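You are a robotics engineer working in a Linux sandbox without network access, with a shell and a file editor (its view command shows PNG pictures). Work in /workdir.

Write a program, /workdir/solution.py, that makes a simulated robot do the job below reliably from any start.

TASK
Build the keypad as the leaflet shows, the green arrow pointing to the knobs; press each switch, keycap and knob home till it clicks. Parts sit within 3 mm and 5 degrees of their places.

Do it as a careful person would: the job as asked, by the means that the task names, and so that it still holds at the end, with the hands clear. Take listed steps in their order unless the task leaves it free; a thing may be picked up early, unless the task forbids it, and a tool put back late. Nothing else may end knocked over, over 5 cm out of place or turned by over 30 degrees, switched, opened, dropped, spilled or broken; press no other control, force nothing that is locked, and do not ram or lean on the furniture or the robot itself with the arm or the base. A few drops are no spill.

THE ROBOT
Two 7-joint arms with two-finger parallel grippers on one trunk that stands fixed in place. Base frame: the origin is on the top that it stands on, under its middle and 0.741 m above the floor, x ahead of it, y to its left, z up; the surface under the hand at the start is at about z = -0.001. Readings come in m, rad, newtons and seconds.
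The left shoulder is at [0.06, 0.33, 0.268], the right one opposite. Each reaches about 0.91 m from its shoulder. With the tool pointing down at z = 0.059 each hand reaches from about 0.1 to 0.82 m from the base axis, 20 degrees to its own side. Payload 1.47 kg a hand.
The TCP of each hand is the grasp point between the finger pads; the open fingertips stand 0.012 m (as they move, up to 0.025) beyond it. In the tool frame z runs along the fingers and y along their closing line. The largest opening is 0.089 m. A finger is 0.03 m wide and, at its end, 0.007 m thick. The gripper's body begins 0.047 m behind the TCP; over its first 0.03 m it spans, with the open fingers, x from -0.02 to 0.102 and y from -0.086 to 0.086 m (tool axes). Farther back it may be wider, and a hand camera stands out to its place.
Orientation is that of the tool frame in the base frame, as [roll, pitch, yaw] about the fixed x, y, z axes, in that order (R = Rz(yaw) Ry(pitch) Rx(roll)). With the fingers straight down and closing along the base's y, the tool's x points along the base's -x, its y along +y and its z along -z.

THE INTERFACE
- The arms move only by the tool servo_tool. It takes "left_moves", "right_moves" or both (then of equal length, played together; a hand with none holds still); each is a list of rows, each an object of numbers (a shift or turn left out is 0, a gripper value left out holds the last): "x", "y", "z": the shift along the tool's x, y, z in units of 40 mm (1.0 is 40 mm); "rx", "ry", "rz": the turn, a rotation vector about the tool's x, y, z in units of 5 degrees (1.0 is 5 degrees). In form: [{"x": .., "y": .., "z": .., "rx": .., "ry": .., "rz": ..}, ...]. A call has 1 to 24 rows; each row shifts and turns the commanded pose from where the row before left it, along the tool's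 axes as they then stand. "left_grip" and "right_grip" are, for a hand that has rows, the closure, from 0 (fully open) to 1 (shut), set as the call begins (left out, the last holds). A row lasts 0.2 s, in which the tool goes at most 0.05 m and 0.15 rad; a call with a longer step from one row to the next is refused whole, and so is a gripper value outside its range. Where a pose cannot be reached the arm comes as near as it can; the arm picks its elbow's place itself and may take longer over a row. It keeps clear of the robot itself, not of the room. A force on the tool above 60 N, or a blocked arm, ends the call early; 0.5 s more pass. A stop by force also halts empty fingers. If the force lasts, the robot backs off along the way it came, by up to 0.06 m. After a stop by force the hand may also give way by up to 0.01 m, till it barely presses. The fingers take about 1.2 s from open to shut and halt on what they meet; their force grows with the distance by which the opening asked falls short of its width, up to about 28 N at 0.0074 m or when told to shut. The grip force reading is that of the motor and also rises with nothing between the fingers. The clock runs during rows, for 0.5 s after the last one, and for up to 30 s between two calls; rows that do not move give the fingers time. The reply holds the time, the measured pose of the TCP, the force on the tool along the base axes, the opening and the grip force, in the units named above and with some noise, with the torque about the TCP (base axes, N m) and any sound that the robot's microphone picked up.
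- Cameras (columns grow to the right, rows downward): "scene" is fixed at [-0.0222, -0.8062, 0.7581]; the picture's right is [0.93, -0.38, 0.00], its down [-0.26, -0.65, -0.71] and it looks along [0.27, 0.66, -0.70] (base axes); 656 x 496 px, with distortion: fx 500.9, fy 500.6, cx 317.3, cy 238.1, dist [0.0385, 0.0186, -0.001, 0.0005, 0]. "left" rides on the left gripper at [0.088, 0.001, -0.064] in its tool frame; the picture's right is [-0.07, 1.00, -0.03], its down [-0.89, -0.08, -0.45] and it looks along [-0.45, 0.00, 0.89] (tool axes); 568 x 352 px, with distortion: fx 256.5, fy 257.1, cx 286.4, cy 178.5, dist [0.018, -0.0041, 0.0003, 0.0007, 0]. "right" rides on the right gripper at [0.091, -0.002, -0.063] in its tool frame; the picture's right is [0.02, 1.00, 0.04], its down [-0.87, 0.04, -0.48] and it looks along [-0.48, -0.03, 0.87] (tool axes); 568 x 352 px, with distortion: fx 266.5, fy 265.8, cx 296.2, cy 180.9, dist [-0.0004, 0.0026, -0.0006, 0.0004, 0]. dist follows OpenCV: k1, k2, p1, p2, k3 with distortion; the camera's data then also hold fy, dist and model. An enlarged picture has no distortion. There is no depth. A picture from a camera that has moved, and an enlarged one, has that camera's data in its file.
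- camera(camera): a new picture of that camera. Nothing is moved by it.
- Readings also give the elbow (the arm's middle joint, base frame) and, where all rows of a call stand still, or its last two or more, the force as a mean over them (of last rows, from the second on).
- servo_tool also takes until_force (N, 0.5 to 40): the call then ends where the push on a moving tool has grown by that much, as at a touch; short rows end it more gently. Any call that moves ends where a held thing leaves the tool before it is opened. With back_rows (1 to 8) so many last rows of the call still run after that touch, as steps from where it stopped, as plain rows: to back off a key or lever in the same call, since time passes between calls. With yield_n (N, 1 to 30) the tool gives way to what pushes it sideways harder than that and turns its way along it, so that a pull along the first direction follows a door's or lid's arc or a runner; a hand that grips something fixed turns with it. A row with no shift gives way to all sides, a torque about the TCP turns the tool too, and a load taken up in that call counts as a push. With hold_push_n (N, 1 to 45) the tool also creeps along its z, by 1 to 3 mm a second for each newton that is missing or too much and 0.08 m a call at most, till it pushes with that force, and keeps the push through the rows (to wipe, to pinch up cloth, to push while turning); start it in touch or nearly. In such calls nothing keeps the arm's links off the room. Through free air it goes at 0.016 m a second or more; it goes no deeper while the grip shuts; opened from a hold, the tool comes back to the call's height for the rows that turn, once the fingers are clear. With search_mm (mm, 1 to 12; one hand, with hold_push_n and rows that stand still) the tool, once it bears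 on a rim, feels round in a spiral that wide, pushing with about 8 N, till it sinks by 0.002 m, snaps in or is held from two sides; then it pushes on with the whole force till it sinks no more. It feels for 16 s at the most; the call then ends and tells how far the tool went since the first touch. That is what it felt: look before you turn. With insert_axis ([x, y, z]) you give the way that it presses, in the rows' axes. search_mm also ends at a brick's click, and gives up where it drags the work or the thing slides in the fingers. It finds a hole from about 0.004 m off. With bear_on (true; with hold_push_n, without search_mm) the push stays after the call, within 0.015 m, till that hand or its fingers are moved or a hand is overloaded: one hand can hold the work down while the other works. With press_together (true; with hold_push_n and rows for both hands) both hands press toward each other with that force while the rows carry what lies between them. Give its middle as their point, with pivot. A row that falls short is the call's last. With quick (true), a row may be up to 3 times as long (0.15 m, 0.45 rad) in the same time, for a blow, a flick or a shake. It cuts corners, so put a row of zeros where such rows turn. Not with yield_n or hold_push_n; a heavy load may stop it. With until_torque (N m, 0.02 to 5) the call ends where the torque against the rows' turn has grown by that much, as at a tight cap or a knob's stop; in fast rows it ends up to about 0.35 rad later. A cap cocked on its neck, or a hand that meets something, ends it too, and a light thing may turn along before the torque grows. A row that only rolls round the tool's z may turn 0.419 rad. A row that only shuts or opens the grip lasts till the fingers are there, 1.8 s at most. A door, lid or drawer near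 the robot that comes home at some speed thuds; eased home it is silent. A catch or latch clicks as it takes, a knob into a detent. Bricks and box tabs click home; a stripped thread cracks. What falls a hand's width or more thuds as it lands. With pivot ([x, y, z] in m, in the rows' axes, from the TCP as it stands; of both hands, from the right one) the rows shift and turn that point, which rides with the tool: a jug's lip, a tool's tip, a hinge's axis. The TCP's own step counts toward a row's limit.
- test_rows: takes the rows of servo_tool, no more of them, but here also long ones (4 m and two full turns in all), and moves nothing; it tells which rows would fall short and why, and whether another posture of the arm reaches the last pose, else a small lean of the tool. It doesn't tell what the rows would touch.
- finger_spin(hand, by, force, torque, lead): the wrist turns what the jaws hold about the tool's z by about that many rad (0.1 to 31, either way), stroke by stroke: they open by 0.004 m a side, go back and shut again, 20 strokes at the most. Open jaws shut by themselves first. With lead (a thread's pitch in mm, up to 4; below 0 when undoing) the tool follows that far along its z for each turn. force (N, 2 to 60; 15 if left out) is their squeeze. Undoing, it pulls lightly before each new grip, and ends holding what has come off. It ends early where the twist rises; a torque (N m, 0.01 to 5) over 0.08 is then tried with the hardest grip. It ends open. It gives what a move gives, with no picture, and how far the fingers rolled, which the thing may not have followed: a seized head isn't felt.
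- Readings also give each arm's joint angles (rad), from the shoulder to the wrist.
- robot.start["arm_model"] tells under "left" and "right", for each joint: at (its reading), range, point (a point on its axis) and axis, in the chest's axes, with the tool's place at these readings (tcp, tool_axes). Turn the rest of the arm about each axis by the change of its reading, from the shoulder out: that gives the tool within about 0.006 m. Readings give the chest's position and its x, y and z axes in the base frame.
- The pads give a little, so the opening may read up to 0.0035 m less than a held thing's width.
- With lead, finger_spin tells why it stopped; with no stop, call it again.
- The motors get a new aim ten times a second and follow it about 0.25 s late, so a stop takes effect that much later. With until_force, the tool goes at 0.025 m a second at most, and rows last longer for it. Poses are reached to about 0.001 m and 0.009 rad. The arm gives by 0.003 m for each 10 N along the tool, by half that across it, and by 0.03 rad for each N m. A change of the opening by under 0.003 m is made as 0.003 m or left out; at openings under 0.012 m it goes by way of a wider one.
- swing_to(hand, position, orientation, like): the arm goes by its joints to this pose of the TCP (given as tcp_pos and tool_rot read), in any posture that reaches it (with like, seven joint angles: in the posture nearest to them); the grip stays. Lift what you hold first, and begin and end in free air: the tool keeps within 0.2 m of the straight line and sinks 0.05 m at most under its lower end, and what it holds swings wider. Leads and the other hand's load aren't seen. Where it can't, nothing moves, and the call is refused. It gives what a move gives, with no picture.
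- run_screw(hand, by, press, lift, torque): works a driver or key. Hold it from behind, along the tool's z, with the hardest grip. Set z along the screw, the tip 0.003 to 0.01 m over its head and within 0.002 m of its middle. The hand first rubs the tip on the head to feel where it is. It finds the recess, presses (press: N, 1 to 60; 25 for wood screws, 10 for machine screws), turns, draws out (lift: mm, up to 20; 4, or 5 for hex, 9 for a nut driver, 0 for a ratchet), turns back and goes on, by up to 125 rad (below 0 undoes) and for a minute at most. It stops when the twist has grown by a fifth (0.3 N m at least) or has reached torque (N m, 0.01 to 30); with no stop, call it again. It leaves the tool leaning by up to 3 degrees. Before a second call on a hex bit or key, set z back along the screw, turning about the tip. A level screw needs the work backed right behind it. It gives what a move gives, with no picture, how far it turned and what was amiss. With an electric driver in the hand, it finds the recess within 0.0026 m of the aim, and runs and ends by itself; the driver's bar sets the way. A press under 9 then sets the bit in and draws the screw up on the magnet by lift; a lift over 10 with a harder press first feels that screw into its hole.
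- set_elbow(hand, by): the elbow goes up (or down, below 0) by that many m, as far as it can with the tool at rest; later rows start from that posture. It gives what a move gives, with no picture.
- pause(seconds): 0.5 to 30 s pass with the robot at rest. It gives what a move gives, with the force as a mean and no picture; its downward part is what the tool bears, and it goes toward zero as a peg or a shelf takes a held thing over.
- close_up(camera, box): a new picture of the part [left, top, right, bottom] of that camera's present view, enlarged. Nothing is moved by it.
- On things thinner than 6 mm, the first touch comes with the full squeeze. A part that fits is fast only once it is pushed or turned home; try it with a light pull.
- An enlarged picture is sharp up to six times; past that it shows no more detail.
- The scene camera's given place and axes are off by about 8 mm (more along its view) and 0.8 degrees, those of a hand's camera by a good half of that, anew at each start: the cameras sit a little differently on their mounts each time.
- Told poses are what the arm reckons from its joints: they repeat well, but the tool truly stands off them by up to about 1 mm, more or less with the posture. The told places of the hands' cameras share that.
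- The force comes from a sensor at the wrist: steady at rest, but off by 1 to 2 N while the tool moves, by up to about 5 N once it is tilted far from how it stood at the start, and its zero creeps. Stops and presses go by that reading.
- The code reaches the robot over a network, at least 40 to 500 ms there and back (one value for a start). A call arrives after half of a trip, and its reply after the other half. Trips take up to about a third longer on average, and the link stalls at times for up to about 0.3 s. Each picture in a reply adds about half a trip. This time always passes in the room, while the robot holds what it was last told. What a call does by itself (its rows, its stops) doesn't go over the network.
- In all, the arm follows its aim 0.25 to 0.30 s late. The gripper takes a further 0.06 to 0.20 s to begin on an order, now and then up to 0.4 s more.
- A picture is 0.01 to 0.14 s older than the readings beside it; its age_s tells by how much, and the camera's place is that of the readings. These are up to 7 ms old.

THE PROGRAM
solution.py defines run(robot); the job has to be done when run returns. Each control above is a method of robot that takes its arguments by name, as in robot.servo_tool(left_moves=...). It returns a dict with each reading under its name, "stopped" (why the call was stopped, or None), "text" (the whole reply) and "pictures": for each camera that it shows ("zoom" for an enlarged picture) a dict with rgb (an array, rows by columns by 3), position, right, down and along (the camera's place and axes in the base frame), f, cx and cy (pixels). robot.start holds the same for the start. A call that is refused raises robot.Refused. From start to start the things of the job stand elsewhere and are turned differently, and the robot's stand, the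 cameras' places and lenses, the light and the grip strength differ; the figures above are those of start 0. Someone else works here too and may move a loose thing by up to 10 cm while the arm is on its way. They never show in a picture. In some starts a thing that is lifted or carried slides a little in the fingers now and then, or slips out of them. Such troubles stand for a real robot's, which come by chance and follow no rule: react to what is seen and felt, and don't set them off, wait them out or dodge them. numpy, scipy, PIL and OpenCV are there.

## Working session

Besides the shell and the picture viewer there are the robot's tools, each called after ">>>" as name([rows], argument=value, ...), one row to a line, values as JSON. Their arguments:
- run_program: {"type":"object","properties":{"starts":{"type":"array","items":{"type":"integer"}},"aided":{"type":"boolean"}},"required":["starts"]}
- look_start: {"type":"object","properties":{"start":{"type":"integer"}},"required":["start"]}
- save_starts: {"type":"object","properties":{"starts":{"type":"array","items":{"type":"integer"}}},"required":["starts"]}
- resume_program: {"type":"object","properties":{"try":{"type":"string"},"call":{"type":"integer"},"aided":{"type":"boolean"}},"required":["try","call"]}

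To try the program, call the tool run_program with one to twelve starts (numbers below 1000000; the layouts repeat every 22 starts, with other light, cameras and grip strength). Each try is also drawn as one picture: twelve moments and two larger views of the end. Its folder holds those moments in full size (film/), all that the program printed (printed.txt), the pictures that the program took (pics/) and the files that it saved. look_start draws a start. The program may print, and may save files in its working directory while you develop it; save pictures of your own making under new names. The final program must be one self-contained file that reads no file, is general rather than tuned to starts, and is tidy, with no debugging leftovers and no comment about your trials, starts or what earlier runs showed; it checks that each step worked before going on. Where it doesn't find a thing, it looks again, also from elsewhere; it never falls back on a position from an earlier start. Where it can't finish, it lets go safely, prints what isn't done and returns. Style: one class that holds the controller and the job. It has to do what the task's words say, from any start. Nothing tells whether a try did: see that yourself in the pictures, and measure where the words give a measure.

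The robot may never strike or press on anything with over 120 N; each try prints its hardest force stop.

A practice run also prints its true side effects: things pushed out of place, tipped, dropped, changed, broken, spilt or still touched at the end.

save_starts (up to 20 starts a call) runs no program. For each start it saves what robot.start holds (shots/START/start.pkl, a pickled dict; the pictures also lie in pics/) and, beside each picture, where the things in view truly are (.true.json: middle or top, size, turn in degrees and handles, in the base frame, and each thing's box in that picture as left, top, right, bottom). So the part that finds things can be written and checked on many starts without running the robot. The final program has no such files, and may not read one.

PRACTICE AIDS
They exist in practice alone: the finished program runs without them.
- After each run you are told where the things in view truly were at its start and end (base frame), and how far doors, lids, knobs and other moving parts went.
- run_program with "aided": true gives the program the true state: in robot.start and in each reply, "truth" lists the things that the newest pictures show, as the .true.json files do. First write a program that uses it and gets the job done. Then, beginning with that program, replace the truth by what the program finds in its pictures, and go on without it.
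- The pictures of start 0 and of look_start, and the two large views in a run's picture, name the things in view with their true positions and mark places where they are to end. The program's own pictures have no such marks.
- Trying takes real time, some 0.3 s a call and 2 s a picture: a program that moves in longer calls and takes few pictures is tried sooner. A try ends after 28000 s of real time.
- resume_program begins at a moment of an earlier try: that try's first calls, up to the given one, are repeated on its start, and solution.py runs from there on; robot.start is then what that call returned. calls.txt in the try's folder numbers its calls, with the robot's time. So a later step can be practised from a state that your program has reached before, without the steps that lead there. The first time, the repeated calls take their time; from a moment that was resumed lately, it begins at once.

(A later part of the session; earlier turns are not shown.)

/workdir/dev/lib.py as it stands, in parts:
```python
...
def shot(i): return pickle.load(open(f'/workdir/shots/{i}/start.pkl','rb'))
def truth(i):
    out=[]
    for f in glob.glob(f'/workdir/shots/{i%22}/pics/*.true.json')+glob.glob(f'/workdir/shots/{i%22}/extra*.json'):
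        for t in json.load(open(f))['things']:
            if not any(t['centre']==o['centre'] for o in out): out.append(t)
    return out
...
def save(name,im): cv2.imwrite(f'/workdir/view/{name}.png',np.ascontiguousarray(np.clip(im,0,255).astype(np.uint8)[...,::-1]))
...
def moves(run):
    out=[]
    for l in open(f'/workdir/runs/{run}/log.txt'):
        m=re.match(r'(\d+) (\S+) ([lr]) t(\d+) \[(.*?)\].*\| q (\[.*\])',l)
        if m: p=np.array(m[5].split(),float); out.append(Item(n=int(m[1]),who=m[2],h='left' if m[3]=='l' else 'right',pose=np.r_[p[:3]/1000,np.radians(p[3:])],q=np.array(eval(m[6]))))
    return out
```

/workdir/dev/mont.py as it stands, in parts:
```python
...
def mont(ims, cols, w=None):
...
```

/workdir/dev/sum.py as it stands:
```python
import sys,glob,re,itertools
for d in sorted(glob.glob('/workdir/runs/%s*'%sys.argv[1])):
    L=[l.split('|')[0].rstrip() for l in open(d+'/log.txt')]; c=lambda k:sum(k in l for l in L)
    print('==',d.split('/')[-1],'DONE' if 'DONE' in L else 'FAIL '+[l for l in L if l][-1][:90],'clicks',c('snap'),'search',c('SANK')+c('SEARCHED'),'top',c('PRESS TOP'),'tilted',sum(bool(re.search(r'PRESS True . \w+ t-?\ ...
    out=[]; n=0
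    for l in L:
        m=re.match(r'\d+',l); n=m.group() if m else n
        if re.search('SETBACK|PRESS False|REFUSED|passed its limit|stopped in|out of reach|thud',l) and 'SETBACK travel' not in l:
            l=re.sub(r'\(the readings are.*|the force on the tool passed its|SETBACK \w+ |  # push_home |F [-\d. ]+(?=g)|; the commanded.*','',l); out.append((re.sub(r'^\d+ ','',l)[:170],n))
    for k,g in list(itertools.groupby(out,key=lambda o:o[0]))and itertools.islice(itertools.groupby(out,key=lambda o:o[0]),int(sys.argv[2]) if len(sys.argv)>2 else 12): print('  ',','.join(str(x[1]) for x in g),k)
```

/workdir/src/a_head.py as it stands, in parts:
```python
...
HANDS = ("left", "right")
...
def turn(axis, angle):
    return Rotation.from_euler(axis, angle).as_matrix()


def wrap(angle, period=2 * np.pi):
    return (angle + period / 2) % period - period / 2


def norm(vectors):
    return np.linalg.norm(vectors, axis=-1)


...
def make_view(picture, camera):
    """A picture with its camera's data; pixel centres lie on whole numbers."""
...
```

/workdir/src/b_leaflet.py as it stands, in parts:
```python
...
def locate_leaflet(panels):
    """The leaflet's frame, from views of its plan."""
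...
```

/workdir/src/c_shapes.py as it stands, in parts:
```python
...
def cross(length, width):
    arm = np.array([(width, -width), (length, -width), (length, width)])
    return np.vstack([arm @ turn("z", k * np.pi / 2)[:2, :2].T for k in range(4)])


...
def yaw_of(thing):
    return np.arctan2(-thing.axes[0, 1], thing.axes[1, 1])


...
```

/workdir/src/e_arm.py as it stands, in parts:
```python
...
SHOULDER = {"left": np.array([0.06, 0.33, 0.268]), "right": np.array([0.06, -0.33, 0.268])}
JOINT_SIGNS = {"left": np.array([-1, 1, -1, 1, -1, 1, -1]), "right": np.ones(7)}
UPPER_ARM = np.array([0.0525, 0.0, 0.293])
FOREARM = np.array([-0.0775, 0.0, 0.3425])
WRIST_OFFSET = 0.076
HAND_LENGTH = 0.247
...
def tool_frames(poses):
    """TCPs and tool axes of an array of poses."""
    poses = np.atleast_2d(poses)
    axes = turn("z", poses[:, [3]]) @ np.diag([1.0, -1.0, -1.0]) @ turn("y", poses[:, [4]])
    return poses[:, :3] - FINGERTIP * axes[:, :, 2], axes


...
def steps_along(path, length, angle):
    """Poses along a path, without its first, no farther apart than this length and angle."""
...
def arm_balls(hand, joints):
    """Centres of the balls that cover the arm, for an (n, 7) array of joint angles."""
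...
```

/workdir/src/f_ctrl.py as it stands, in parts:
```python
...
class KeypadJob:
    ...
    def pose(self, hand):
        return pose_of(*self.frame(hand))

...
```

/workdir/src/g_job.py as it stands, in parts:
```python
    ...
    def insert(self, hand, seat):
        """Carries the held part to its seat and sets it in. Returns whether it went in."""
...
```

>>> run_program(starts=[88,95,100,93,102,108], aided=true)

```text
start 88: the program ran to its end; ended at 1151 s after 859 calls; force stops 0; side effects: none; picture: runs/018_start88/film.png
truly, at the start (base frame, m): keypad case middle [0.093, -0.158, 0.017], turned -72.0 degrees; key switch middle [0.289, -0.05, 0.008], turned 49.0 degrees; purple keycap middle [0.362, -0.185, 0.006], turned -117.0 degrees; key switch middle [0.422, 0.284, 0.008], turned -129.0 degrees; green keycap middle [0.416, -0.093, 0.006], turned -91.0 degrees; key switch middle [0.427, 0.137, 0.008], turned -163.0 degrees; key switch middle [0.335, -0.026, 0.008], turned 14.0 degrees; yellow keycap middle [0.297, -0.107, 0.006], turned -147.0 degrees; key switch middle [0.416, -0.049, 0.008], turned 111.0 degrees; red keycap middle [0.295, -0.489, 0.006], turned 137.0 degrees; key switch middle [0.471, 0.214, 0.008], turned 114.0 degrees; white keycap middle [0.308, -0.152, 0.006], turned 24.0 degrees; key switch middle [0.175, 0.046, 0.008], turned 46.0 degrees; black keycap middle [0.449, -0.343, 0.006], turned -163.0 degrees; brass knob middle [0.374, -0.347, 0.008], turned -63.0 degrees; leaflet middle [0.582, -0.061, 0.138], turned -93.0 degrees
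truly, at the end (base frame, m): keypad case middle [0.093, -0.157, 0.017], turned -73.0 degrees; purple keycap middle [0.099, -0.107, 0.034], turned -73.0 degrees; key switch middle [0.099, -0.107, 0.025], turned 17.0 degrees; green keycap middle [0.107, -0.13, 0.034], turned -73.0 degrees; key switch middle [0.107, -0.13, 0.025], turned -163.0 degrees; blue keycap middle [0.114, -0.154, 0.034], turned 107.0 degrees; key switch middle [0.114, -0.154, 0.025], turned 17.0 degrees; yellow keycap middle [0.054, -0.108, 0.034], turned 17.0 degrees; key switch middle [0.061, -0.131, 0.025], turned 107.0 degrees; red keycap middle [0.061, -0.131, 0.034], turned 17.0 degrees; key switch middle [0.069, -0.155, 0.025], turned 18.0 degrees; white keycap middle [0.069, -0.155, 0.034], turned 107.0 degrees; key switch middle [0.076, -0.178, 0.025], turned -163.0 degrees; black keycap middle [0.076, -0.178, 0.034], turned 17.0 degrees; brass knob middle [0.129, -0.201, 0.032], turned -162.0 degrees; brass knob middle [0.087, -0.214, 0.032], turned 15.0 degrees
The keypad is built.

start 95: the program ran to its end; ended at 207 s after 157 calls; force stops 0; side effects: none; picture: runs/018_start95/film.png
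truly, at the start (base frame, m): keypad case middle [0.136, 0.03, 0.013], turned -65.0 degrees; key switch middle [0.041, 0.16, 0.003], turned -33.0 degrees; black keycap middle [0.332, -0.323, 0.002], turned 3.0 degrees; key switch middle [0.096, 0.205, 0.003], turned 32.0 degrees; green keycap middle [0.328, -0.378, 0.002], turned 122.0 degrees; key switch middle [0.214, 0.095, 0.003], turned -80.0 degrees; purple keycap middle [0.339, -0.247, 0.002], turned 119.0 degrees; key switch middle [0.138, 0.369, 0.003], turned 121.0 degrees; yellow keycap middle [0.271, 0.045, 0.002], turned 69.0 degrees; key switch middle [0.328, 0.109, 0.003], turned -87.0 degrees; blue keycap middle [0.254, -0.042, 0.002], turned -165.0 degrees; key switch middle [0.363, 0.287, 0.003], turned 71.0 degrees; white keycap middle [0.278, -0.074, 0.002], turned 65.0 degrees; key switch middle [0.226, 0.381, 0.003], turned -45.0 degrees; red keycap middle [0.244, -0.1, 0.002], turned -76.0 degrees; brass knob middle [0.278, -0.157, 0.003], turned -17.0 degrees
truly, at the end (base frame, m): keypad case middle [0.136, 0.03, 0.013], turned -65.0 degrees; key switch middle [0.041, 0.16, 0.003], turned -33.0 degrees; black keycap middle [0.332, -0.323, 0.002], turned 3.0 degrees; key switch middle [0.096, 0.205, 0.003], turned 32.0 degrees; green keycap middle [0.328, -0.378, 0.002], turned 122.0 degrees; key switch middle [0.214, 0.095, 0.003], turned -80.0 degrees; purple keycap middle [0.339, -0.247, 0.002], turned 119.0 degrees; key switch middle [0.138, 0.369, 0.003], turned 121.0 degrees; yellow keycap middle [0.271, 0.045, 0.002], turned 69.0 degrees; key switch middle [0.328, 0.109, 0.003], turned -87.0 degrees; blue keycap middle [0.26, -0.074, 0.002], turned 172.0 degrees; key switch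 middle [0.316, 0.034, 0.003], turned 115.0 degrees; white keycap middle [0.281, -0.084, 0.002], turned 64.0 degrees; key switch middle [0.226, 0.381, 0.003], turned -45.0 degrees; red keycap middle [0.244, -0.1, 0.002], turned -76.0 degrees; brass knob middle [0.278, -0.157, 0.003], turned -17.0 degrees
Stopped: the part is not in sight and in reach. Not fitted: switch in seat 1, switch in seat 2, switch in seat 3, switch in seat 4, switch in seat 5, switch in seat 6, switch in seat 7, black in seat 1, green in seat 2, purple in seat 3, yellow in seat 4, blue in seat 5, white in seat 6, red in seat 7, knob in seat 8, knob in seat 9.

start 100: the program ran to its end; ended at 1162 s after 901 calls; force stops 0; side effects: none; picture: runs/018_start100/film.png
truly, at the start (base frame, m): keypad case middle [0.299, -0.094, 0.01], turned -93.0 degrees; key switch middle [0.248, 0.299, 0.0], turned -13.0 degrees; red keycap middle [0.33, -0.243, -0.001], turned 122.0 degrees; key switch middle [0.351, 0.113, 0.0], turned -6.0 degrees; green keycap middle [0.169, -0.238, -0.001], turned 12.0 degrees; key switch middle [0.41, -0.039, 0.0], turned -146.0 degrees; white keycap middle [0.212, -0.032, -0.001], turned 147.0 degrees; key switch middle [0.133, -0.031, 0.0], turned 147.0 degrees; yellow keycap middle [0.393, -0.118, -0.001], turned 108.0 degrees; key switch middle [0.403, 0.341, 0.0], turned -176.0 degrees; purple keycap middle [0.123, -0.144, -0.001], turned -176.0 degrees; key switch middle [0.276, 0.017, 0.0], turned 165.0 degrees; blue keycap middle [0.251, -0.396, -0.001], turned -76.0 degrees; key switch middle [0.213, 0.224, 0.0], turned 150.0 degrees; black keycap middle [0.329, 0.029, -0.001], turned -8.0 degrees; brass knob middle [0.072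, -0.22, 0.0], turned -139.0 degrees
truly, at the end (base frame, m): keypad case middle [0.293, -0.103, 0.01], turned -93.0 degrees; key switch middle [0.27, -0.067, 0.018], turned -93.0 degrees; red keycap middle [0.317, -0.056, 0.028], turned 177.0 degrees; key switch middle [0.317, -0.056, 0.018], turned 88.0 degrees; green keycap middle [0.315, -0.082, 0.028], turned -92.0 degrees; key switch middle [0.268, -0.118, 0.018], turned 178.0 degrees; white keycap middle [0.314, -0.107, 0.028], turned 88.0 degrees; key switch middle [0.315, -0.082, 0.018], turned 88.0 degrees; yellow keycap middle [0.271, -0.041, 0.028], turned 88.0 degrees; key switch middle [0.314, -0.107, 0.018], turned -2.0 degrees; purple keycap middle [0.27, -0.067, 0.028], turned 177.0 degrees; key switch middle [0.271, -0.041, 0.018], turned 178.0 degrees; blue keycap middle [0.269, -0.092, 0.028], turned -2.0 degrees; key switch middle [0.269, -0.092, 0.018], turned 88.0 degrees; black keycap middle [0.268, -0.118, 0.028], turned -2.0 degrees; brass knob middle [0.266, -0.157, 0.026], turned -170.0 degrees
solution.py:1768: RuntimeWarning: invalid value encountered in arccos
  def _b(b): return '%s [%s] yaw %.1f'%(b.kind,_f(b.place*1000),np.degrees(yaw_of(b)))+(' tip %.0f'%np.degrees(np.arccos(b.axes[2,2])) if b.axes[2,2]<.9995 else '')
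The keypad is built.

start 93: the program ran to its end; ended at 896 s after 593 calls; force stops 0; side effects: none; picture: runs/018_start93/film.png
truly, at the start (base frame, m): keypad case middle [0.232, -0.102, 0.01], turned 3.0 degrees; purple keycap middle [0.387, -0.062, -0.001], turned -57.0 degrees; key switch middle [0.392, -0.105, 0.0], turned 50.0 degrees; green keycap middle [0.232, -0.231, -0.001], turned 165.0 degrees; key switch middle [0.124, 0.006, 0.0], turned -178.0 degrees; black keycap middle [0.357, -0.467, -0.001], turned -48.0 degrees; key switch middle [0.401, -0.218, 0.0], turned 77.0 degrees; yellow keycap middle [0.294, -0.193, -0.001], turned 121.0 degrees; white keycap middle [0.34, -0.197, -0.001], turned 44.0 degrees; red keycap middle [0.388, -0.014, -0.001], turned -52.0 degrees; key switch middle [0.138, 0.251, 0.0], turned 170.0 degrees; blue keycap middle [0.447, -0.369, -0.001], turned 43.0 degrees; brass knob middle [0.337, 0.036, 0.0], turned 157.0 degrees; brass knob middle [0.487, -0.392, 0.0], turned -4.0 degrees; leaflet middle [0.563, 0.058, 0.134], turned -47.0 degrees
truly, at the end (base frame, m): keypad case middle [0.232, -0.104, 0.01], turned 4.0 degrees; key switch middle [0.209, -0.085, 0.017], turned -86.0 degrees; purple keycap middle [0.184, -0.086, 0.027], turned -176.0 degrees; key switch middle [0.234, -0.083, 0.017], turned 94.0 degrees; green keycap middle [0.209, -0.085, 0.027], turned 4.0 degrees; key switch middle [0.224, -0.127, 0.017], turned -176.0 degrees; black keycap middle [0.234, -0.083, 0.027], turned -86.0 degrees; key switch middle [0.184, -0.086, 0.017], turned 4.0 degrees; yellow keycap middle [0.175, -0.131, 0.027], turned 94.0 degrees; key switch middle [0.175, -0.131,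 0.017], turned 4.0 degrees; white keycap middle [0.199, -0.129, 0.027], turned 4.0 degrees; key switch middle [0.199, -0.129, 0.017], turned 94.0 degrees; red keycap middle [0.224, -0.127, 0.027], turned -86.0 degrees; key switch middle [0.249, -0.126, 0.017], turned -176.0 degrees; blue keycap middle [0.249, -0.126, 0.027], turned 4.0 degrees; brass knob middle [0.283, -0.08, 0.025], turned 161.0 degrees
solution.py:1768: RuntimeWarning: invalid value encountered in arccos
  def _b(b): return '%s [%s] yaw %.1f'%(b.kind,_f(b.place*1000),np.degrees(yaw_of(b)))+(' tip %.0f'%np.degrees(np.arccos(b.axes[2,2])) if b.axes[2,2]<.9995 else '')
The keypad is built.

start 102: the program ran to its end; ended at 943 s after 790 calls; force stops 1, the hardest at 88 N; side effects: none; picture: runs/018_start102/film.png
truly, at the start (base frame, m): keypad case middle [0.329, -0.045, 0.014], turned -7.0 degrees; key switch middle [0.241, 0.11, 0.004], turned -151.0 degrees; black keycap middle [0.201, 0.001, 0.003], turned 42.0 degrees; key switch middle [0.261, 0.23, 0.004], turned -102.0 degrees; green keycap middle [0.261, -0.35, 0.003], turned -108.0 degrees; key switch middle [0.428, 0.046, 0.004], turned 114.0 degrees; purple keycap middle [0.21, -0.21, 0.003], turned 35.0 degrees; key switch middle [0.268, 0.342, 0.004], turned 32.0 degrees; yellow keycap middle [0.258, -0.125, 0.003], turned 55.0 degrees; key switch middle [0.457, 0.152, 0.004], turned 143.0 degrees; blue keycap middle [0.129, -0.139, 0.003], turned 170.0 degrees; key switch middle [0.545, 0.172, 0.004], turned -161.0 degrees; white keycap middle [0.132, -0.249, 0.003], turned -90.0 degrees; key switch middle [0.302, -0.161, 0.004], turned -15.0 degrees; red keycap middle [0.16, -0.174, 0.003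], turned -110.0 degrees; brass knob middle [0.146, 0.021, 0.004], turned 23.0 degrees
truly, at the end (base frame, m): keypad case middle [0.324, -0.04, 0.014], turned -8.0 degrees; key switch middle [0.33, -0.02, 0.022], turned 171.0 degrees; black keycap middle [0.28, -0.012, 0.032], turned 81.0 degrees; key switch middle [0.305, -0.016, 0.022], turned -99.0 degrees; green keycap middle [0.305, -0.016, 0.032], turned -8.0 degrees; key switch middle [0.261, -0.055, 0.022], turned 81.0 degrees; purple keycap middle [0.33, -0.02, 0.032], turned -8.0 degrees; key switch middle [0.336, -0.066, 0.022], turned -9.0 degrees; yellow keycap middle [0.261, -0.055, 0.032], turned 81.0 degrees; key switch middle [0.286, -0.058, 0.022], turned 82.0 degrees; blue keycap middle [0.286, -0.058, 0.032], turned 171.0 degrees; key switch middle [0.311, -0.062, 0.022], turned -99.0 degrees; white keycap middle [0.311, -0.062, 0.032], turned 82.0 degrees; key switch middle [0.28, -0.012, 0.022], turned -98.0 degrees; red keycap middle [0.336, -0.066, 0.032], turned -99.0 degrees; brass knob middle [0.38, -0.027, 0.03], turned 47.0 degrees
solution.py:1768: RuntimeWarning: invalid value encountered in arccos
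  def _b(b): return '%s [%s] yaw %.1f'%(b.kind,_f(b.place*1000),np.degrees(yaw_of(b)))+(' tip %.0f'%np.degrees(np.arccos(b.axes[2,2])) if b.axes[2,2]<.9995 else '')
The keypad is built.

start 108: the program ran to its end; ended at 13 s after 9 calls; force stops 0; side effects: none; picture: runs/018_start108/film.png
truly, at the start (base frame, m): keypad case middle [0.509, 0.046, 0.01], turned -162.0 degrees; key switch middle [0.638, -0.075, 0.001], turned -10.0 degrees; black keycap middle [0.218, -0.116, -0.001], turned -53.0 degrees; key switch middle [0.711, 0.23, 0.001], turned -34.0 degrees; green keycap middle [0.377, 0.062, -0.001], turned -143.0 degrees; key switch middle [0.609, -0.029, 0.001], turned -133.0 degrees; purple keycap middle [0.172, 0.211, -0.001], turned 38.0 degrees; key switch middle [0.47, 0.145, 0.001], turned 52.0 degrees; yellow keycap middle [0.112, 0.038, -0.001], turned -26.0 degrees; key switch middle [0.574, -0.046, 0.001], turned -32.0 degrees; blue keycap middle [0.644, 0.002, -0.001], turned 86.0 degrees; key switch middle [0.702, -0.054, 0.001], turned 176.0 degrees; white keycap middle [0.523, 0.171, -0.001], turned -102.0 degrees; key switch middle [0.73, 0.314, 0.001], turned 31.0 degrees; red keycap middle [0.253, -0.209, -0.001], turned -94.0 degrees; brass knob middle [0.181, 0.056, 0.001], turned -14.0 degrees
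truly, at the end (base frame, m): keypad case middle [0.509, 0.046, 0.01], turned -162.0 degrees; key switch middle [0.638, -0.075, 0.001], turned -10.0 degrees; black keycap middle [0.218, -0.116, -0.001], turned -53.0 degrees; key switch middle [0.711, 0.23, 0.001], turned -34.0 degrees; green keycap middle [0.377, 0.062, -0.001], turned -143.0 degrees; key switch middle [0.609, -0.029, 0.001], turned -133.0 degrees; purple keycap middle [0.172, 0.211, -0.001], turned 38.0 degrees; key switch middle [0.47, 0.145, 0.001], turned 52.0 degrees; yellow keycap middle [0.112, 0.038, -0.001], turned -26.0 degrees; key switch middle [0.574, -0.046, 0.001], turned -32.0 degrees; blue keycap middle [0.644, 0.002, -0.001], turned 86.0 degrees; key switch middle [0.702, -0.054, 0.001], turned 176.0 degrees; white keycap middle [0.523, 0.171, -0.001], turned -102.0 degrees; key switch middle [0.73, 0.314, 0.001], turned 31.0 degrees; red keycap middle [0.253, -0.209, -0.001], turned -94.0 degrees; brass knob middle [0.181, 0.056, 0.001], turned -14.0 degrees
Stopped: the right hand was stopped in row 1 (right hand): the arm was blocked (forearm on something outside); the commanded pose is now the measured one. Not fitted: switch in seat 1, switch in seat 2, switch in seat 3, switch in seat 4, switch in seat 5, switch in seat 6, switch in seat 7, keycap in seat 1, keycap in seat 2, keycap in seat 3, keycap in seat 4, keycap in seat 5, keycap in seat 6, keycap in seat 7, knob in seat 8, knob in seat 9.
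```

```bash
cd /workdir && python dev/sum.py 018 30; cat runs/018_start108/log.txt | cut -c1-330
```

```text
== 018_start100 DONE clicks 16 search 0 top 7 tilted 4 unreach 23 thud 0
   344 put_down/feel l t489 [399.7 103.6 47.3 -3.6 54.9] g15.6 left hand out of reach, approached as far as the arm can: row 7 (row 7: the arm would meet the robot's body; short
   344 the left hand was short of its aim
   369 travel/make_room l t532 [427.3 429.0 161.7 15.1 0.1] g21.6 ELBOW 0.072 [0.2342, 0.2391, 0.4919] [0.1989, 0.3001, 0.5301] left hand out of reach, approached as far as the 
   464 travel/make_room l t663 [439.9 330.1 161.4 0.0 0.0] g21.6 ELBOW 0.049 [0.192, 0.2301, 0.5149] [0.1821, 0.31, 0.539] left hand out of reach, approached as far as the arm c
   865 the part is not in sight and in reach
== 018_start102 DONE clicks 16 search 1 top 6 tilted 0 unreach 5 thud 0
   247 prelude/drop r t254 [132.8 -259.4 70.7 90.3 -12.2] g0.0 right hand out of reach, approached as far as the arm can: row 2 (row 2: the arm would meet the robot's body; shor
   263 travel/make_room r t257 [225.7 -301.2 70.9 69.7 -12.4] g0.0 stopped in row 7 (left hand):  limit at 88 N 
   271 pick/feel l t272 [145.7 -271.4 35.6 -1.1 -24.7] g25.2 left hand out of reach, approached as far as the arm can: row 9 (row 9: the arm would meet the robot's body; short b
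   271 the left hand was short of its aim
   311 put_down/feel r t330 [207.1 152.0 16.7 83.2 66.3] g17.2 the right forearm leant on something, up to 68 N stopped in row 19 (right hand): the arm was blocked (forearm on s
== 018_start108 FAIL GAVE UP clicks 0 search 0 top 0 tilted 0 unreach 0 thud 0
   7 read_leaflet/look_around r t10 [456.2 -72.9 205.6 -179.9 -0.1] g88.8 the right forearm leant on something, up to 123 N stopped in row 1 (right hand): the arm was blocked 
== 018_start88 DONE clicks 16 search 0 top 0 tilted 5 unreach 14 thud 0
   284 fetch/travel l t400 [289.4 2.3 71.7 -73.3 0.0] g20.9 ELBOW 0.109 [0.0469, 0.096, 0.4519] [0.1119, 0.1572, 0.5049] left hand out of reach, approached as far as the arm can
   299 fetch/travel l t420 [294.8 8.9 77.8 -87.7 -25.0] g20.9 ELBOW 0.118 [0.1171, 0.079, 0.417] [0.1401, 0.0932, 0.4291] left hand out of reach, approached as far as the arm ca
   486 the switch did not go in
   577 fetch/travel l t792 [132.3 -144.9 73.8 -60.4 -6.9] g23.6 left hand out of reach, approached as far as the arm can: row 4 (row 4: the arm would meet the other arm; short b
   636 the red did not go in
   751,780,810 the knob did not go in
   842 survey/travel l t1140 [86.9 -215.2 80.1 74.3 -19.5] g0.0 left hand out of reach, approached as far as the arm can: row 2 (row 2: the arm would meet the other arm; short b
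== 018_start93 DONE clicks 16 search 3 top 1 tilted 1 unreach 2 thud 0
== 018_start95 FAIL GAVE UP clicks 0 search 0 top 0 tilted 0 unreach 0 thud 0
   155,155,155,155,155,155,155,155,155 the part is not in sight and in reach
2 read_leaflet/look_around l t3 [401.5 288.5 319.7 -119.7 0.1] F -0.1 -0.1 0.0 g88.8 | q [0.515, -0.482, -0.3, 2.142, -0.138, 1.464, -1.827]
3 pic read_leaflet/look_around 
4 pic read_leaflet/look_around 
5 read_leaflet/look_around l t7 [401.0 290.0 299.4 179.7 0.1] F -0.2 -0.2 0.1 g88.8 | q [0.73, -0.531, -0.469, 2.197, -0.232, 1.429, -2.796]
7 read_leaflet/look_around r t10 [456.2 -72.9 205.6 -179.9 -0.1] F 0.0 -0.3 -0.2 g88.8 the right forearm leant on something, up to 123 N stopped in row 1 (right hand): the arm was blocked (forearm on something outside); the commanded pose is now the measured one | q [-0.813, 0.162, 1.463, 2.002, -0.202, 1.145, -2.409]
8 work/withdraw l t11 [401.2 289.7 299.3 179.8 0.1] F -0.5 0.0 0.2 g88.8 | q [0.73, -0.529, -0.469, 2.197, -0.23, 1.429, -2.794]
9 work/withdraw r t13 [456.8 -72.8 206.0 -179.8 0.0] F 0.2 0.1 -0.1 g88.8 | q [-0.894, 0.178, 1.536, 2.016, -0.201, 1.127, -2.416]
GAVE UP
```

```bash
cd /workdir && ls runs/018_start108/pics runs/018_start108/film; python - <<'E'
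import cv2,glob,sys
sys.path.insert(0,'dev'); from mont import mont
f=sorted(glob.glob('runs/018_start108/film/*')); g=sorted(glob.glob('runs/018_start108/pics/*.png'))
cv2.imwrite('view/a.png',mont([cv2.imread(k) for k in [f[0],f[-1]]+g[:4]],3,520))
E
```

```text
runs/018_start108/film:
00_0s.png
01_0s.png
02_7s.png
03_7s.png
04_7s.png
05_7s.png
06_13s.png
07_13s.png
08_13s.png
09_13s.png
10_13s.png
11_13s.png

runs/018_start108/pics:
000_left.json
000_left.png
000_right.json
000_right.png
000_scene.json
000_scene.png
003_zoom.json
003_zoom.png
004_zoom.json
004_zoom.png
```

View /workdir/view/a.png

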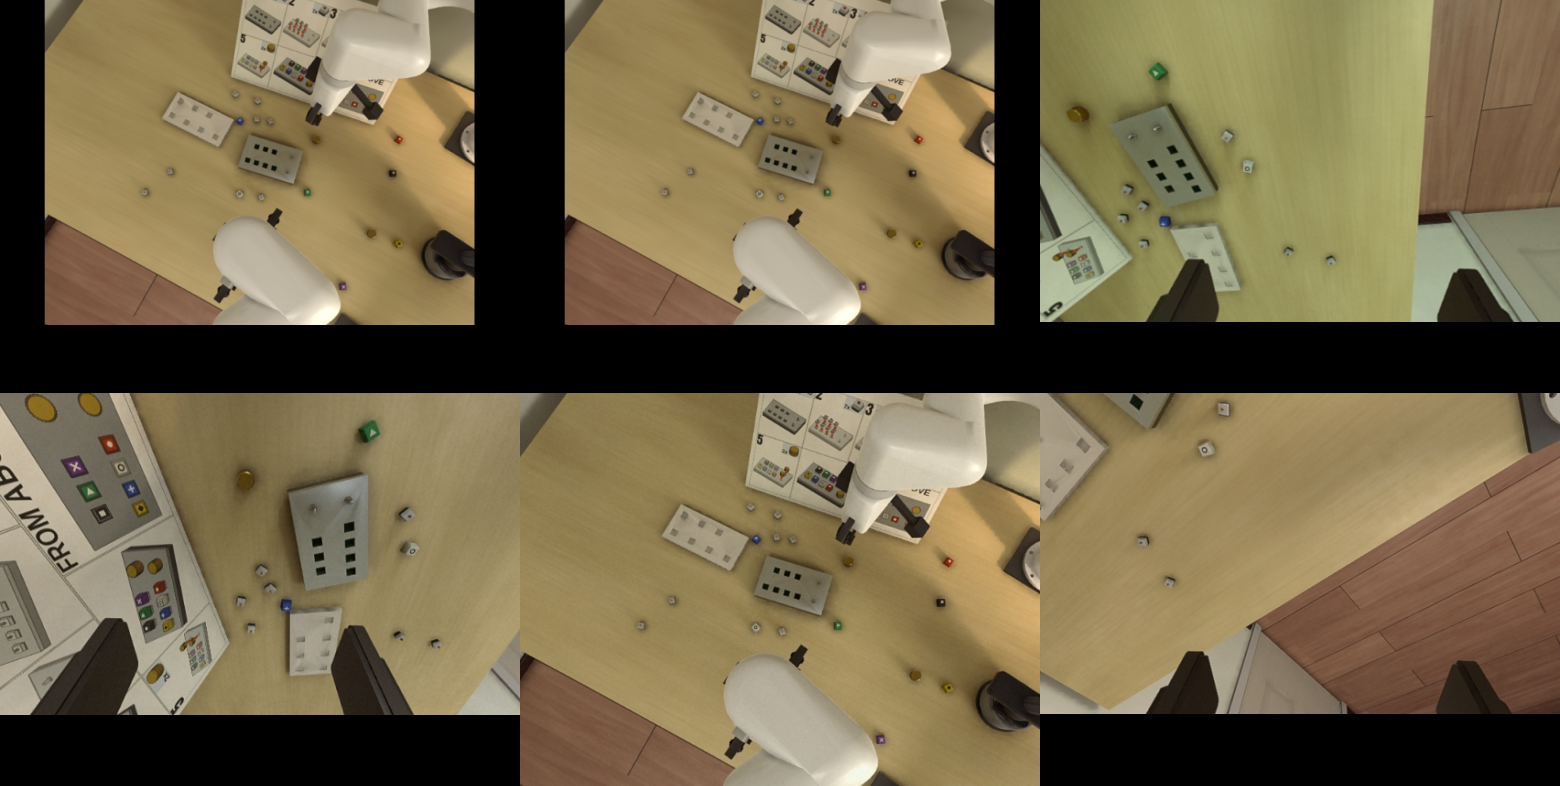

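>>> save_starts(starts=[108,130,152,174,196,218])

```text
shots/108: start.pkl, pics/000_scene.true.json, pics/000_right.true.json, pics/000_left.true.json
shots/130: start.pkl, pics/000_scene.true.json, pics/000_right.true.json, pics/000_left.true.json
shots/152: start.pkl, pics/000_scene.true.json, pics/000_right.true.json, pics/000_left.true.json
shots/174: start.pkl, pics/000_scene.true.json, pics/000_right.true.json, pics/000_left.true.json
shots/196: start.pkl, pics/000_scene.true.json, pics/000_right.true.json, pics/000_left.true.json
shots/218: start.pkl, pics/000_scene.true.json, pics/000_right.true.json, pics/000_left.true.json
```

```bash
cd /workdir && ls shots | tr '\n' ' '; python - <<'E'
exec(open('dev/lib.py').read())
ims=[]
for i in (20,108,130,152,174,196,218):
    s=shot(i); V={k:make_view(p,k) for k,p in s['pictures'].items()}; P=[p for p in map(find_panel,V.values()) if p]
    L=locate_leaflet(sorted(P,key=lambda p:p.misfit)) if P else None
    print(i,[(p.view.camera,round(p.misfit,2)) for p in P],L and (L.origin,np.degrees(yaw_of(L)).round()),s['right_joint angles'],s['right_elbow'],V['scene'].position)
    if i in(20,130): ims+= [cv2.resize(V['scene'].rgb,None,fx=1.15,fy=1.15).astype('u1')]
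    if i==108: print(arm_balls('right',s['right_joint angles'])[0,:11]); print(arm_balls('right',[-0.813, 0.162, 1.463, 2.002, -0.202, 1.145, -2.409])[0,4:11])
save('a',mont(ims,2))
print([t for t in truth(20) if 'leaf' in t['name']])
E
```

```text
0 1 10 108 11 12 13 130 14 15 152 16 17 174 18 19 196 2 20 21 218 22 23 3 4 44 45 5 6 7 8 9 20 [('scene', np.float64(0.54)), ('right', np.float64(0.48))] (array([ 0.538, -0.148,  0.   ]), np.float64(-165.0)) [0.501, 0.028, 0.096, 1.944, -0.003, 1.169, -2.543] [0.1109, -0.2969, 0.559] [0.944 0.473 0.775]
108 [] None [0.478, 0.009, 0.099, 2.0, -0.002, 1.133, -2.564] [0.1059, -0.2998, 0.5609] [0.382 0.3   1.022]
[[ 0.03  -0.272  0.268]
 [ 0.033 -0.276  0.348]
 [ 0.061 -0.329  0.398]
 [ 0.062 -0.329  0.478]
 [ 0.104 -0.302  0.561]
 [ 0.173 -0.257  0.589]
 [ 0.233 -0.218  0.576]
 [ 0.278 -0.188  0.551]
 [ 0.324 -0.159  0.525]
 [ 0.377 -0.088  0.485]
 [ 0.41  -0.138  0.485]]
[[ 0.132 -0.334  0.556]
 [ 0.201 -0.288  0.584]
 [ 0.256 -0.243  0.57 ]
 [ 0.296 -0.207  0.544]
 [ 0.337 -0.171  0.519]
 [ 0.379 -0.093  0.478]
 [ 0.419 -0.138  0.479]]
130 [('scene', np.float64(0.52)), ('right', np.float64(0.41))] (array([ 0.531, -0.15 ,  0.   ]), np.float64(-165.0)) [0.482, -0.091, 0.033, 2.054, 0.0, 1.18, -2.632] [0.082, -0.317, 0.565] [0.981 0.533 0.699]
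152 [('scene', np.float64(0.54)), ('right', np.float64(0.38))] (array([ 0.53 , -0.145,  0.   ]), np.float64(-164.0)) [0.454, -0.054, 0.08, 2.049, 0.005, 1.145, -2.609] [0.0909, -0.3101, 0.563] [1.064 0.442 0.668]
174 [('scene', np.float64(0.57)), ('right', np.float64(0.46))] (array([ 0.53 , -0.151,  0.   ]), np.float64(-165.0)) [0.592, -0.141, 0.117, 1.908, 0.017, 1.375, -2.438] [0.0651, -0.319, 0.565] [0.984 0.754 0.376]
196 [('scene', np.float64(0.44))] (array([ 0.524, -0.15 ,  0.   ]), np.float64(-164.0)) [0.492, 0.038, 0.124, 1.672, -0.005, 1.431, -2.524] [0.1131, -0.294, 0.559] [0.895 0.699 0.622]
218 [('scene', np.float64(0.43)), ('right', np.float64(0.3))] (array([ 0.534, -0.143,  0.   ]), np.float64(-165.0)) [0.602, -0.175, 0.089, 1.993, 0.016, 1.323, -2.456] [0.0581, -0.326, 0.566] [1.075 0.669 0.324]
[]
```

View /workdir/view/a.png

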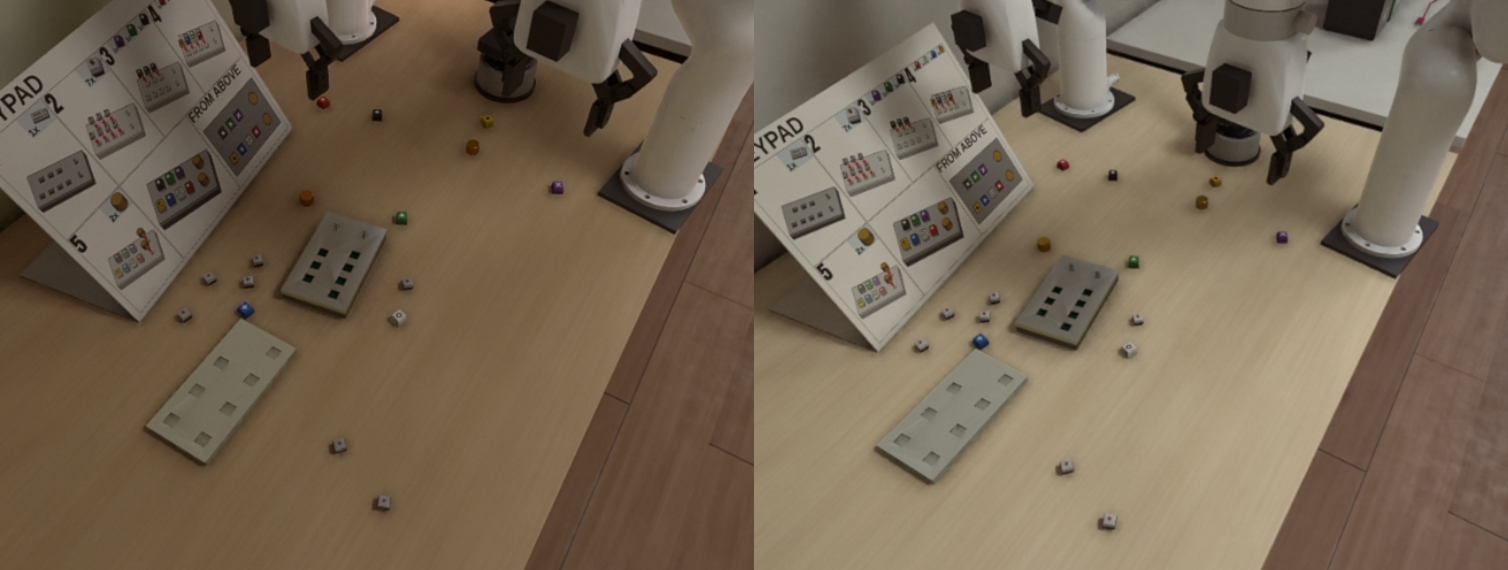

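```bash
cd /workdir && cat > dev/t_ik.py <<'E'
exec(open('dev/lib.py').read())
def fk(h,q):
    a=q*JOINT_SIGNS[h]; A=list(itertools.accumulate((turn(x,a[k]) for k,x in enumerate('zyzyzyz')),np.matmul))
    S=SHOULDER[h]; e=S+A[2]@UPPER_ARM; w=e+A[3]@FOREARM; t=w+A[5]@(-WRIST_OFFSET,0,HAND_LENGTH)
    ax=np.array([A[k][:,2 if k%2==0 else 1]*JOINT_SIGNS[h][k] for k in range(7)]); P=np.array([S,S,S,e,w,w,t])
    return t,A[6]*(-1,-1,1),np.vstack([np.cross(ax,t-P).T,ax.T]),e
def track(h,q,poses,W=np.ones(7)):
    for t,R in zip(*tool_frames(poses)):
        for _ in range(3):
            t0,R0,J,e=fk(h,q); q=q+W*(np.linalg.pinv(J*W,1e-3)@np.r_[t-t0,Rotation.from_matrix(R@R0.T).as_rotvec()])
    return q
if __name__=='__main__':
    print([j['range'] for j in shot(0)['arm_model']['right']['joints']] if 'joints' in shot(0)['arm_model']['right'] else shot(0)['arm_model']['right'])
    D=[]
    for d in sorted(glob.glob('runs/01[78]*')):
        M=moves(d[5:])
        for h in HANDS:
            m=[x for x in M if x.h==h]
            for a,b in zip(m,m[1:]):
                if norm(a.pose[:2]-b.pose[:2])<.02 and abs(wrap(a.pose[3]-b.pose[3]))<.1: continue
                best=None
                for sw in (wrap(b.pose[3]-a.pose[3]),wrap(b.pose[3]-a.pose[3])-np.copysign(2*np.pi,wrap(b.pose[3]-a.pose[3]))):
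                    e=b.pose.copy(); e[3]=a.pose[3]+sw; q=track(h,a.q,steps_along([a.pose,e],.045,.14))
                    if best is None or abs(q-b.q)[6]<abs(best[0]-b.q)[6]: best=(q,e)
                    if abs(q-b.q)[6]<1: break
                D.append(dict(run=d[5:],n=b.n,h=h,a=a.pose,b=best[1],qa=a.q,qb=b.q,qm=best[0],off=norm(fk(h,best[0])[3]-fk(h,b.q)[3])))
    pickle.dump(D,open('dev/ik.pkl','wb'))
    o=np.array([d['off'] for d in D]); print(len(D),np.percentile(o,[25,50,75,90,95,99,100])*1000)
    q7=np.array([max(abs(d['qa'][6]),abs(d['qm'][6])) for d in D])
    for lo,hi in ((0,1),(1,1.5),(1.5,2),(2,2.3),(2.3,2.5),(2.5,2.7),(2.7,2.9),(2.9,9)): s=(q7>=lo)&(q7<hi); print(lo,hi,s.sum(),np.percentile(o[s],[25,50,75,90,100])*1000)
E
python dev/t_ik.py
```

```text
{'at': [-1.16797, -0.19234, 0.78138, 1.84935, 0.13614, 1.43082, 2.72655], 'range': [[-3.05433, 3.05433], [-2.02458, 2.05949], [-3.05433, 3.05433], [-0.05236, 3.15905], [-3.05433, 3.05433], [-1.65806, 3.10669], [-3.05433, 3.05433]], 'point': [[0.06, -0.33, 0.0], [0.06, -0.33, 0.0], [0.0381, -0.2785, 0.2876], [0.0864, -0.2977, 0.2948], [0.4108, -0.4291, 0.323], [0.4108, -0.4291, 0.323], [0.4803, -0.4598, 0.226]], 'axis': [[0.0, 0.0, 1.0], [0.92, 0.392, 0.0], [-0.0749, 0.1758, 0.9816], [0.3822, 0.9142, -0.1346], [0.9061, -0.3993, -0.1395], [0.4032, 0.9151, -0.0001], [-0.0001, -0.0001, -1.0]], 'slides': [False, False, False, False, False, False, False], 'tcp': [0.4803, -0.4598, 0.0762], 'tool_axes': [[-1.0, 0.0001, 0.0001], [0.0001, 1.0, -0.0001], [-0.0001, -0.0001, -1.0]]}
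1093 [  0.972   2.184   5.285  15.714  45.227 232.716 480.831]
0 1 238 [  0.873   1.972   4.576  12.565 278.072]
1 1.5 275 [  1.042   2.429   5.55   14.549 325.909]
1.5 2 225 [  0.965   2.126   6.194  26.05  480.831]
2 2.3 103 [ 1.226  2.226  3.701  8.671 54.025]
2.3 2.5 80 [  1.2     2.454   5.078   9.938 405.857]
2.5 2.7 98 [  0.723   1.426   2.81    5.631 318.064]
2.7 2.9 52 [  0.959   2.681  11.241  18.543 147.836]
2.9 9 22 [  7.088  24.553  60.747 226.085 264.691]
```

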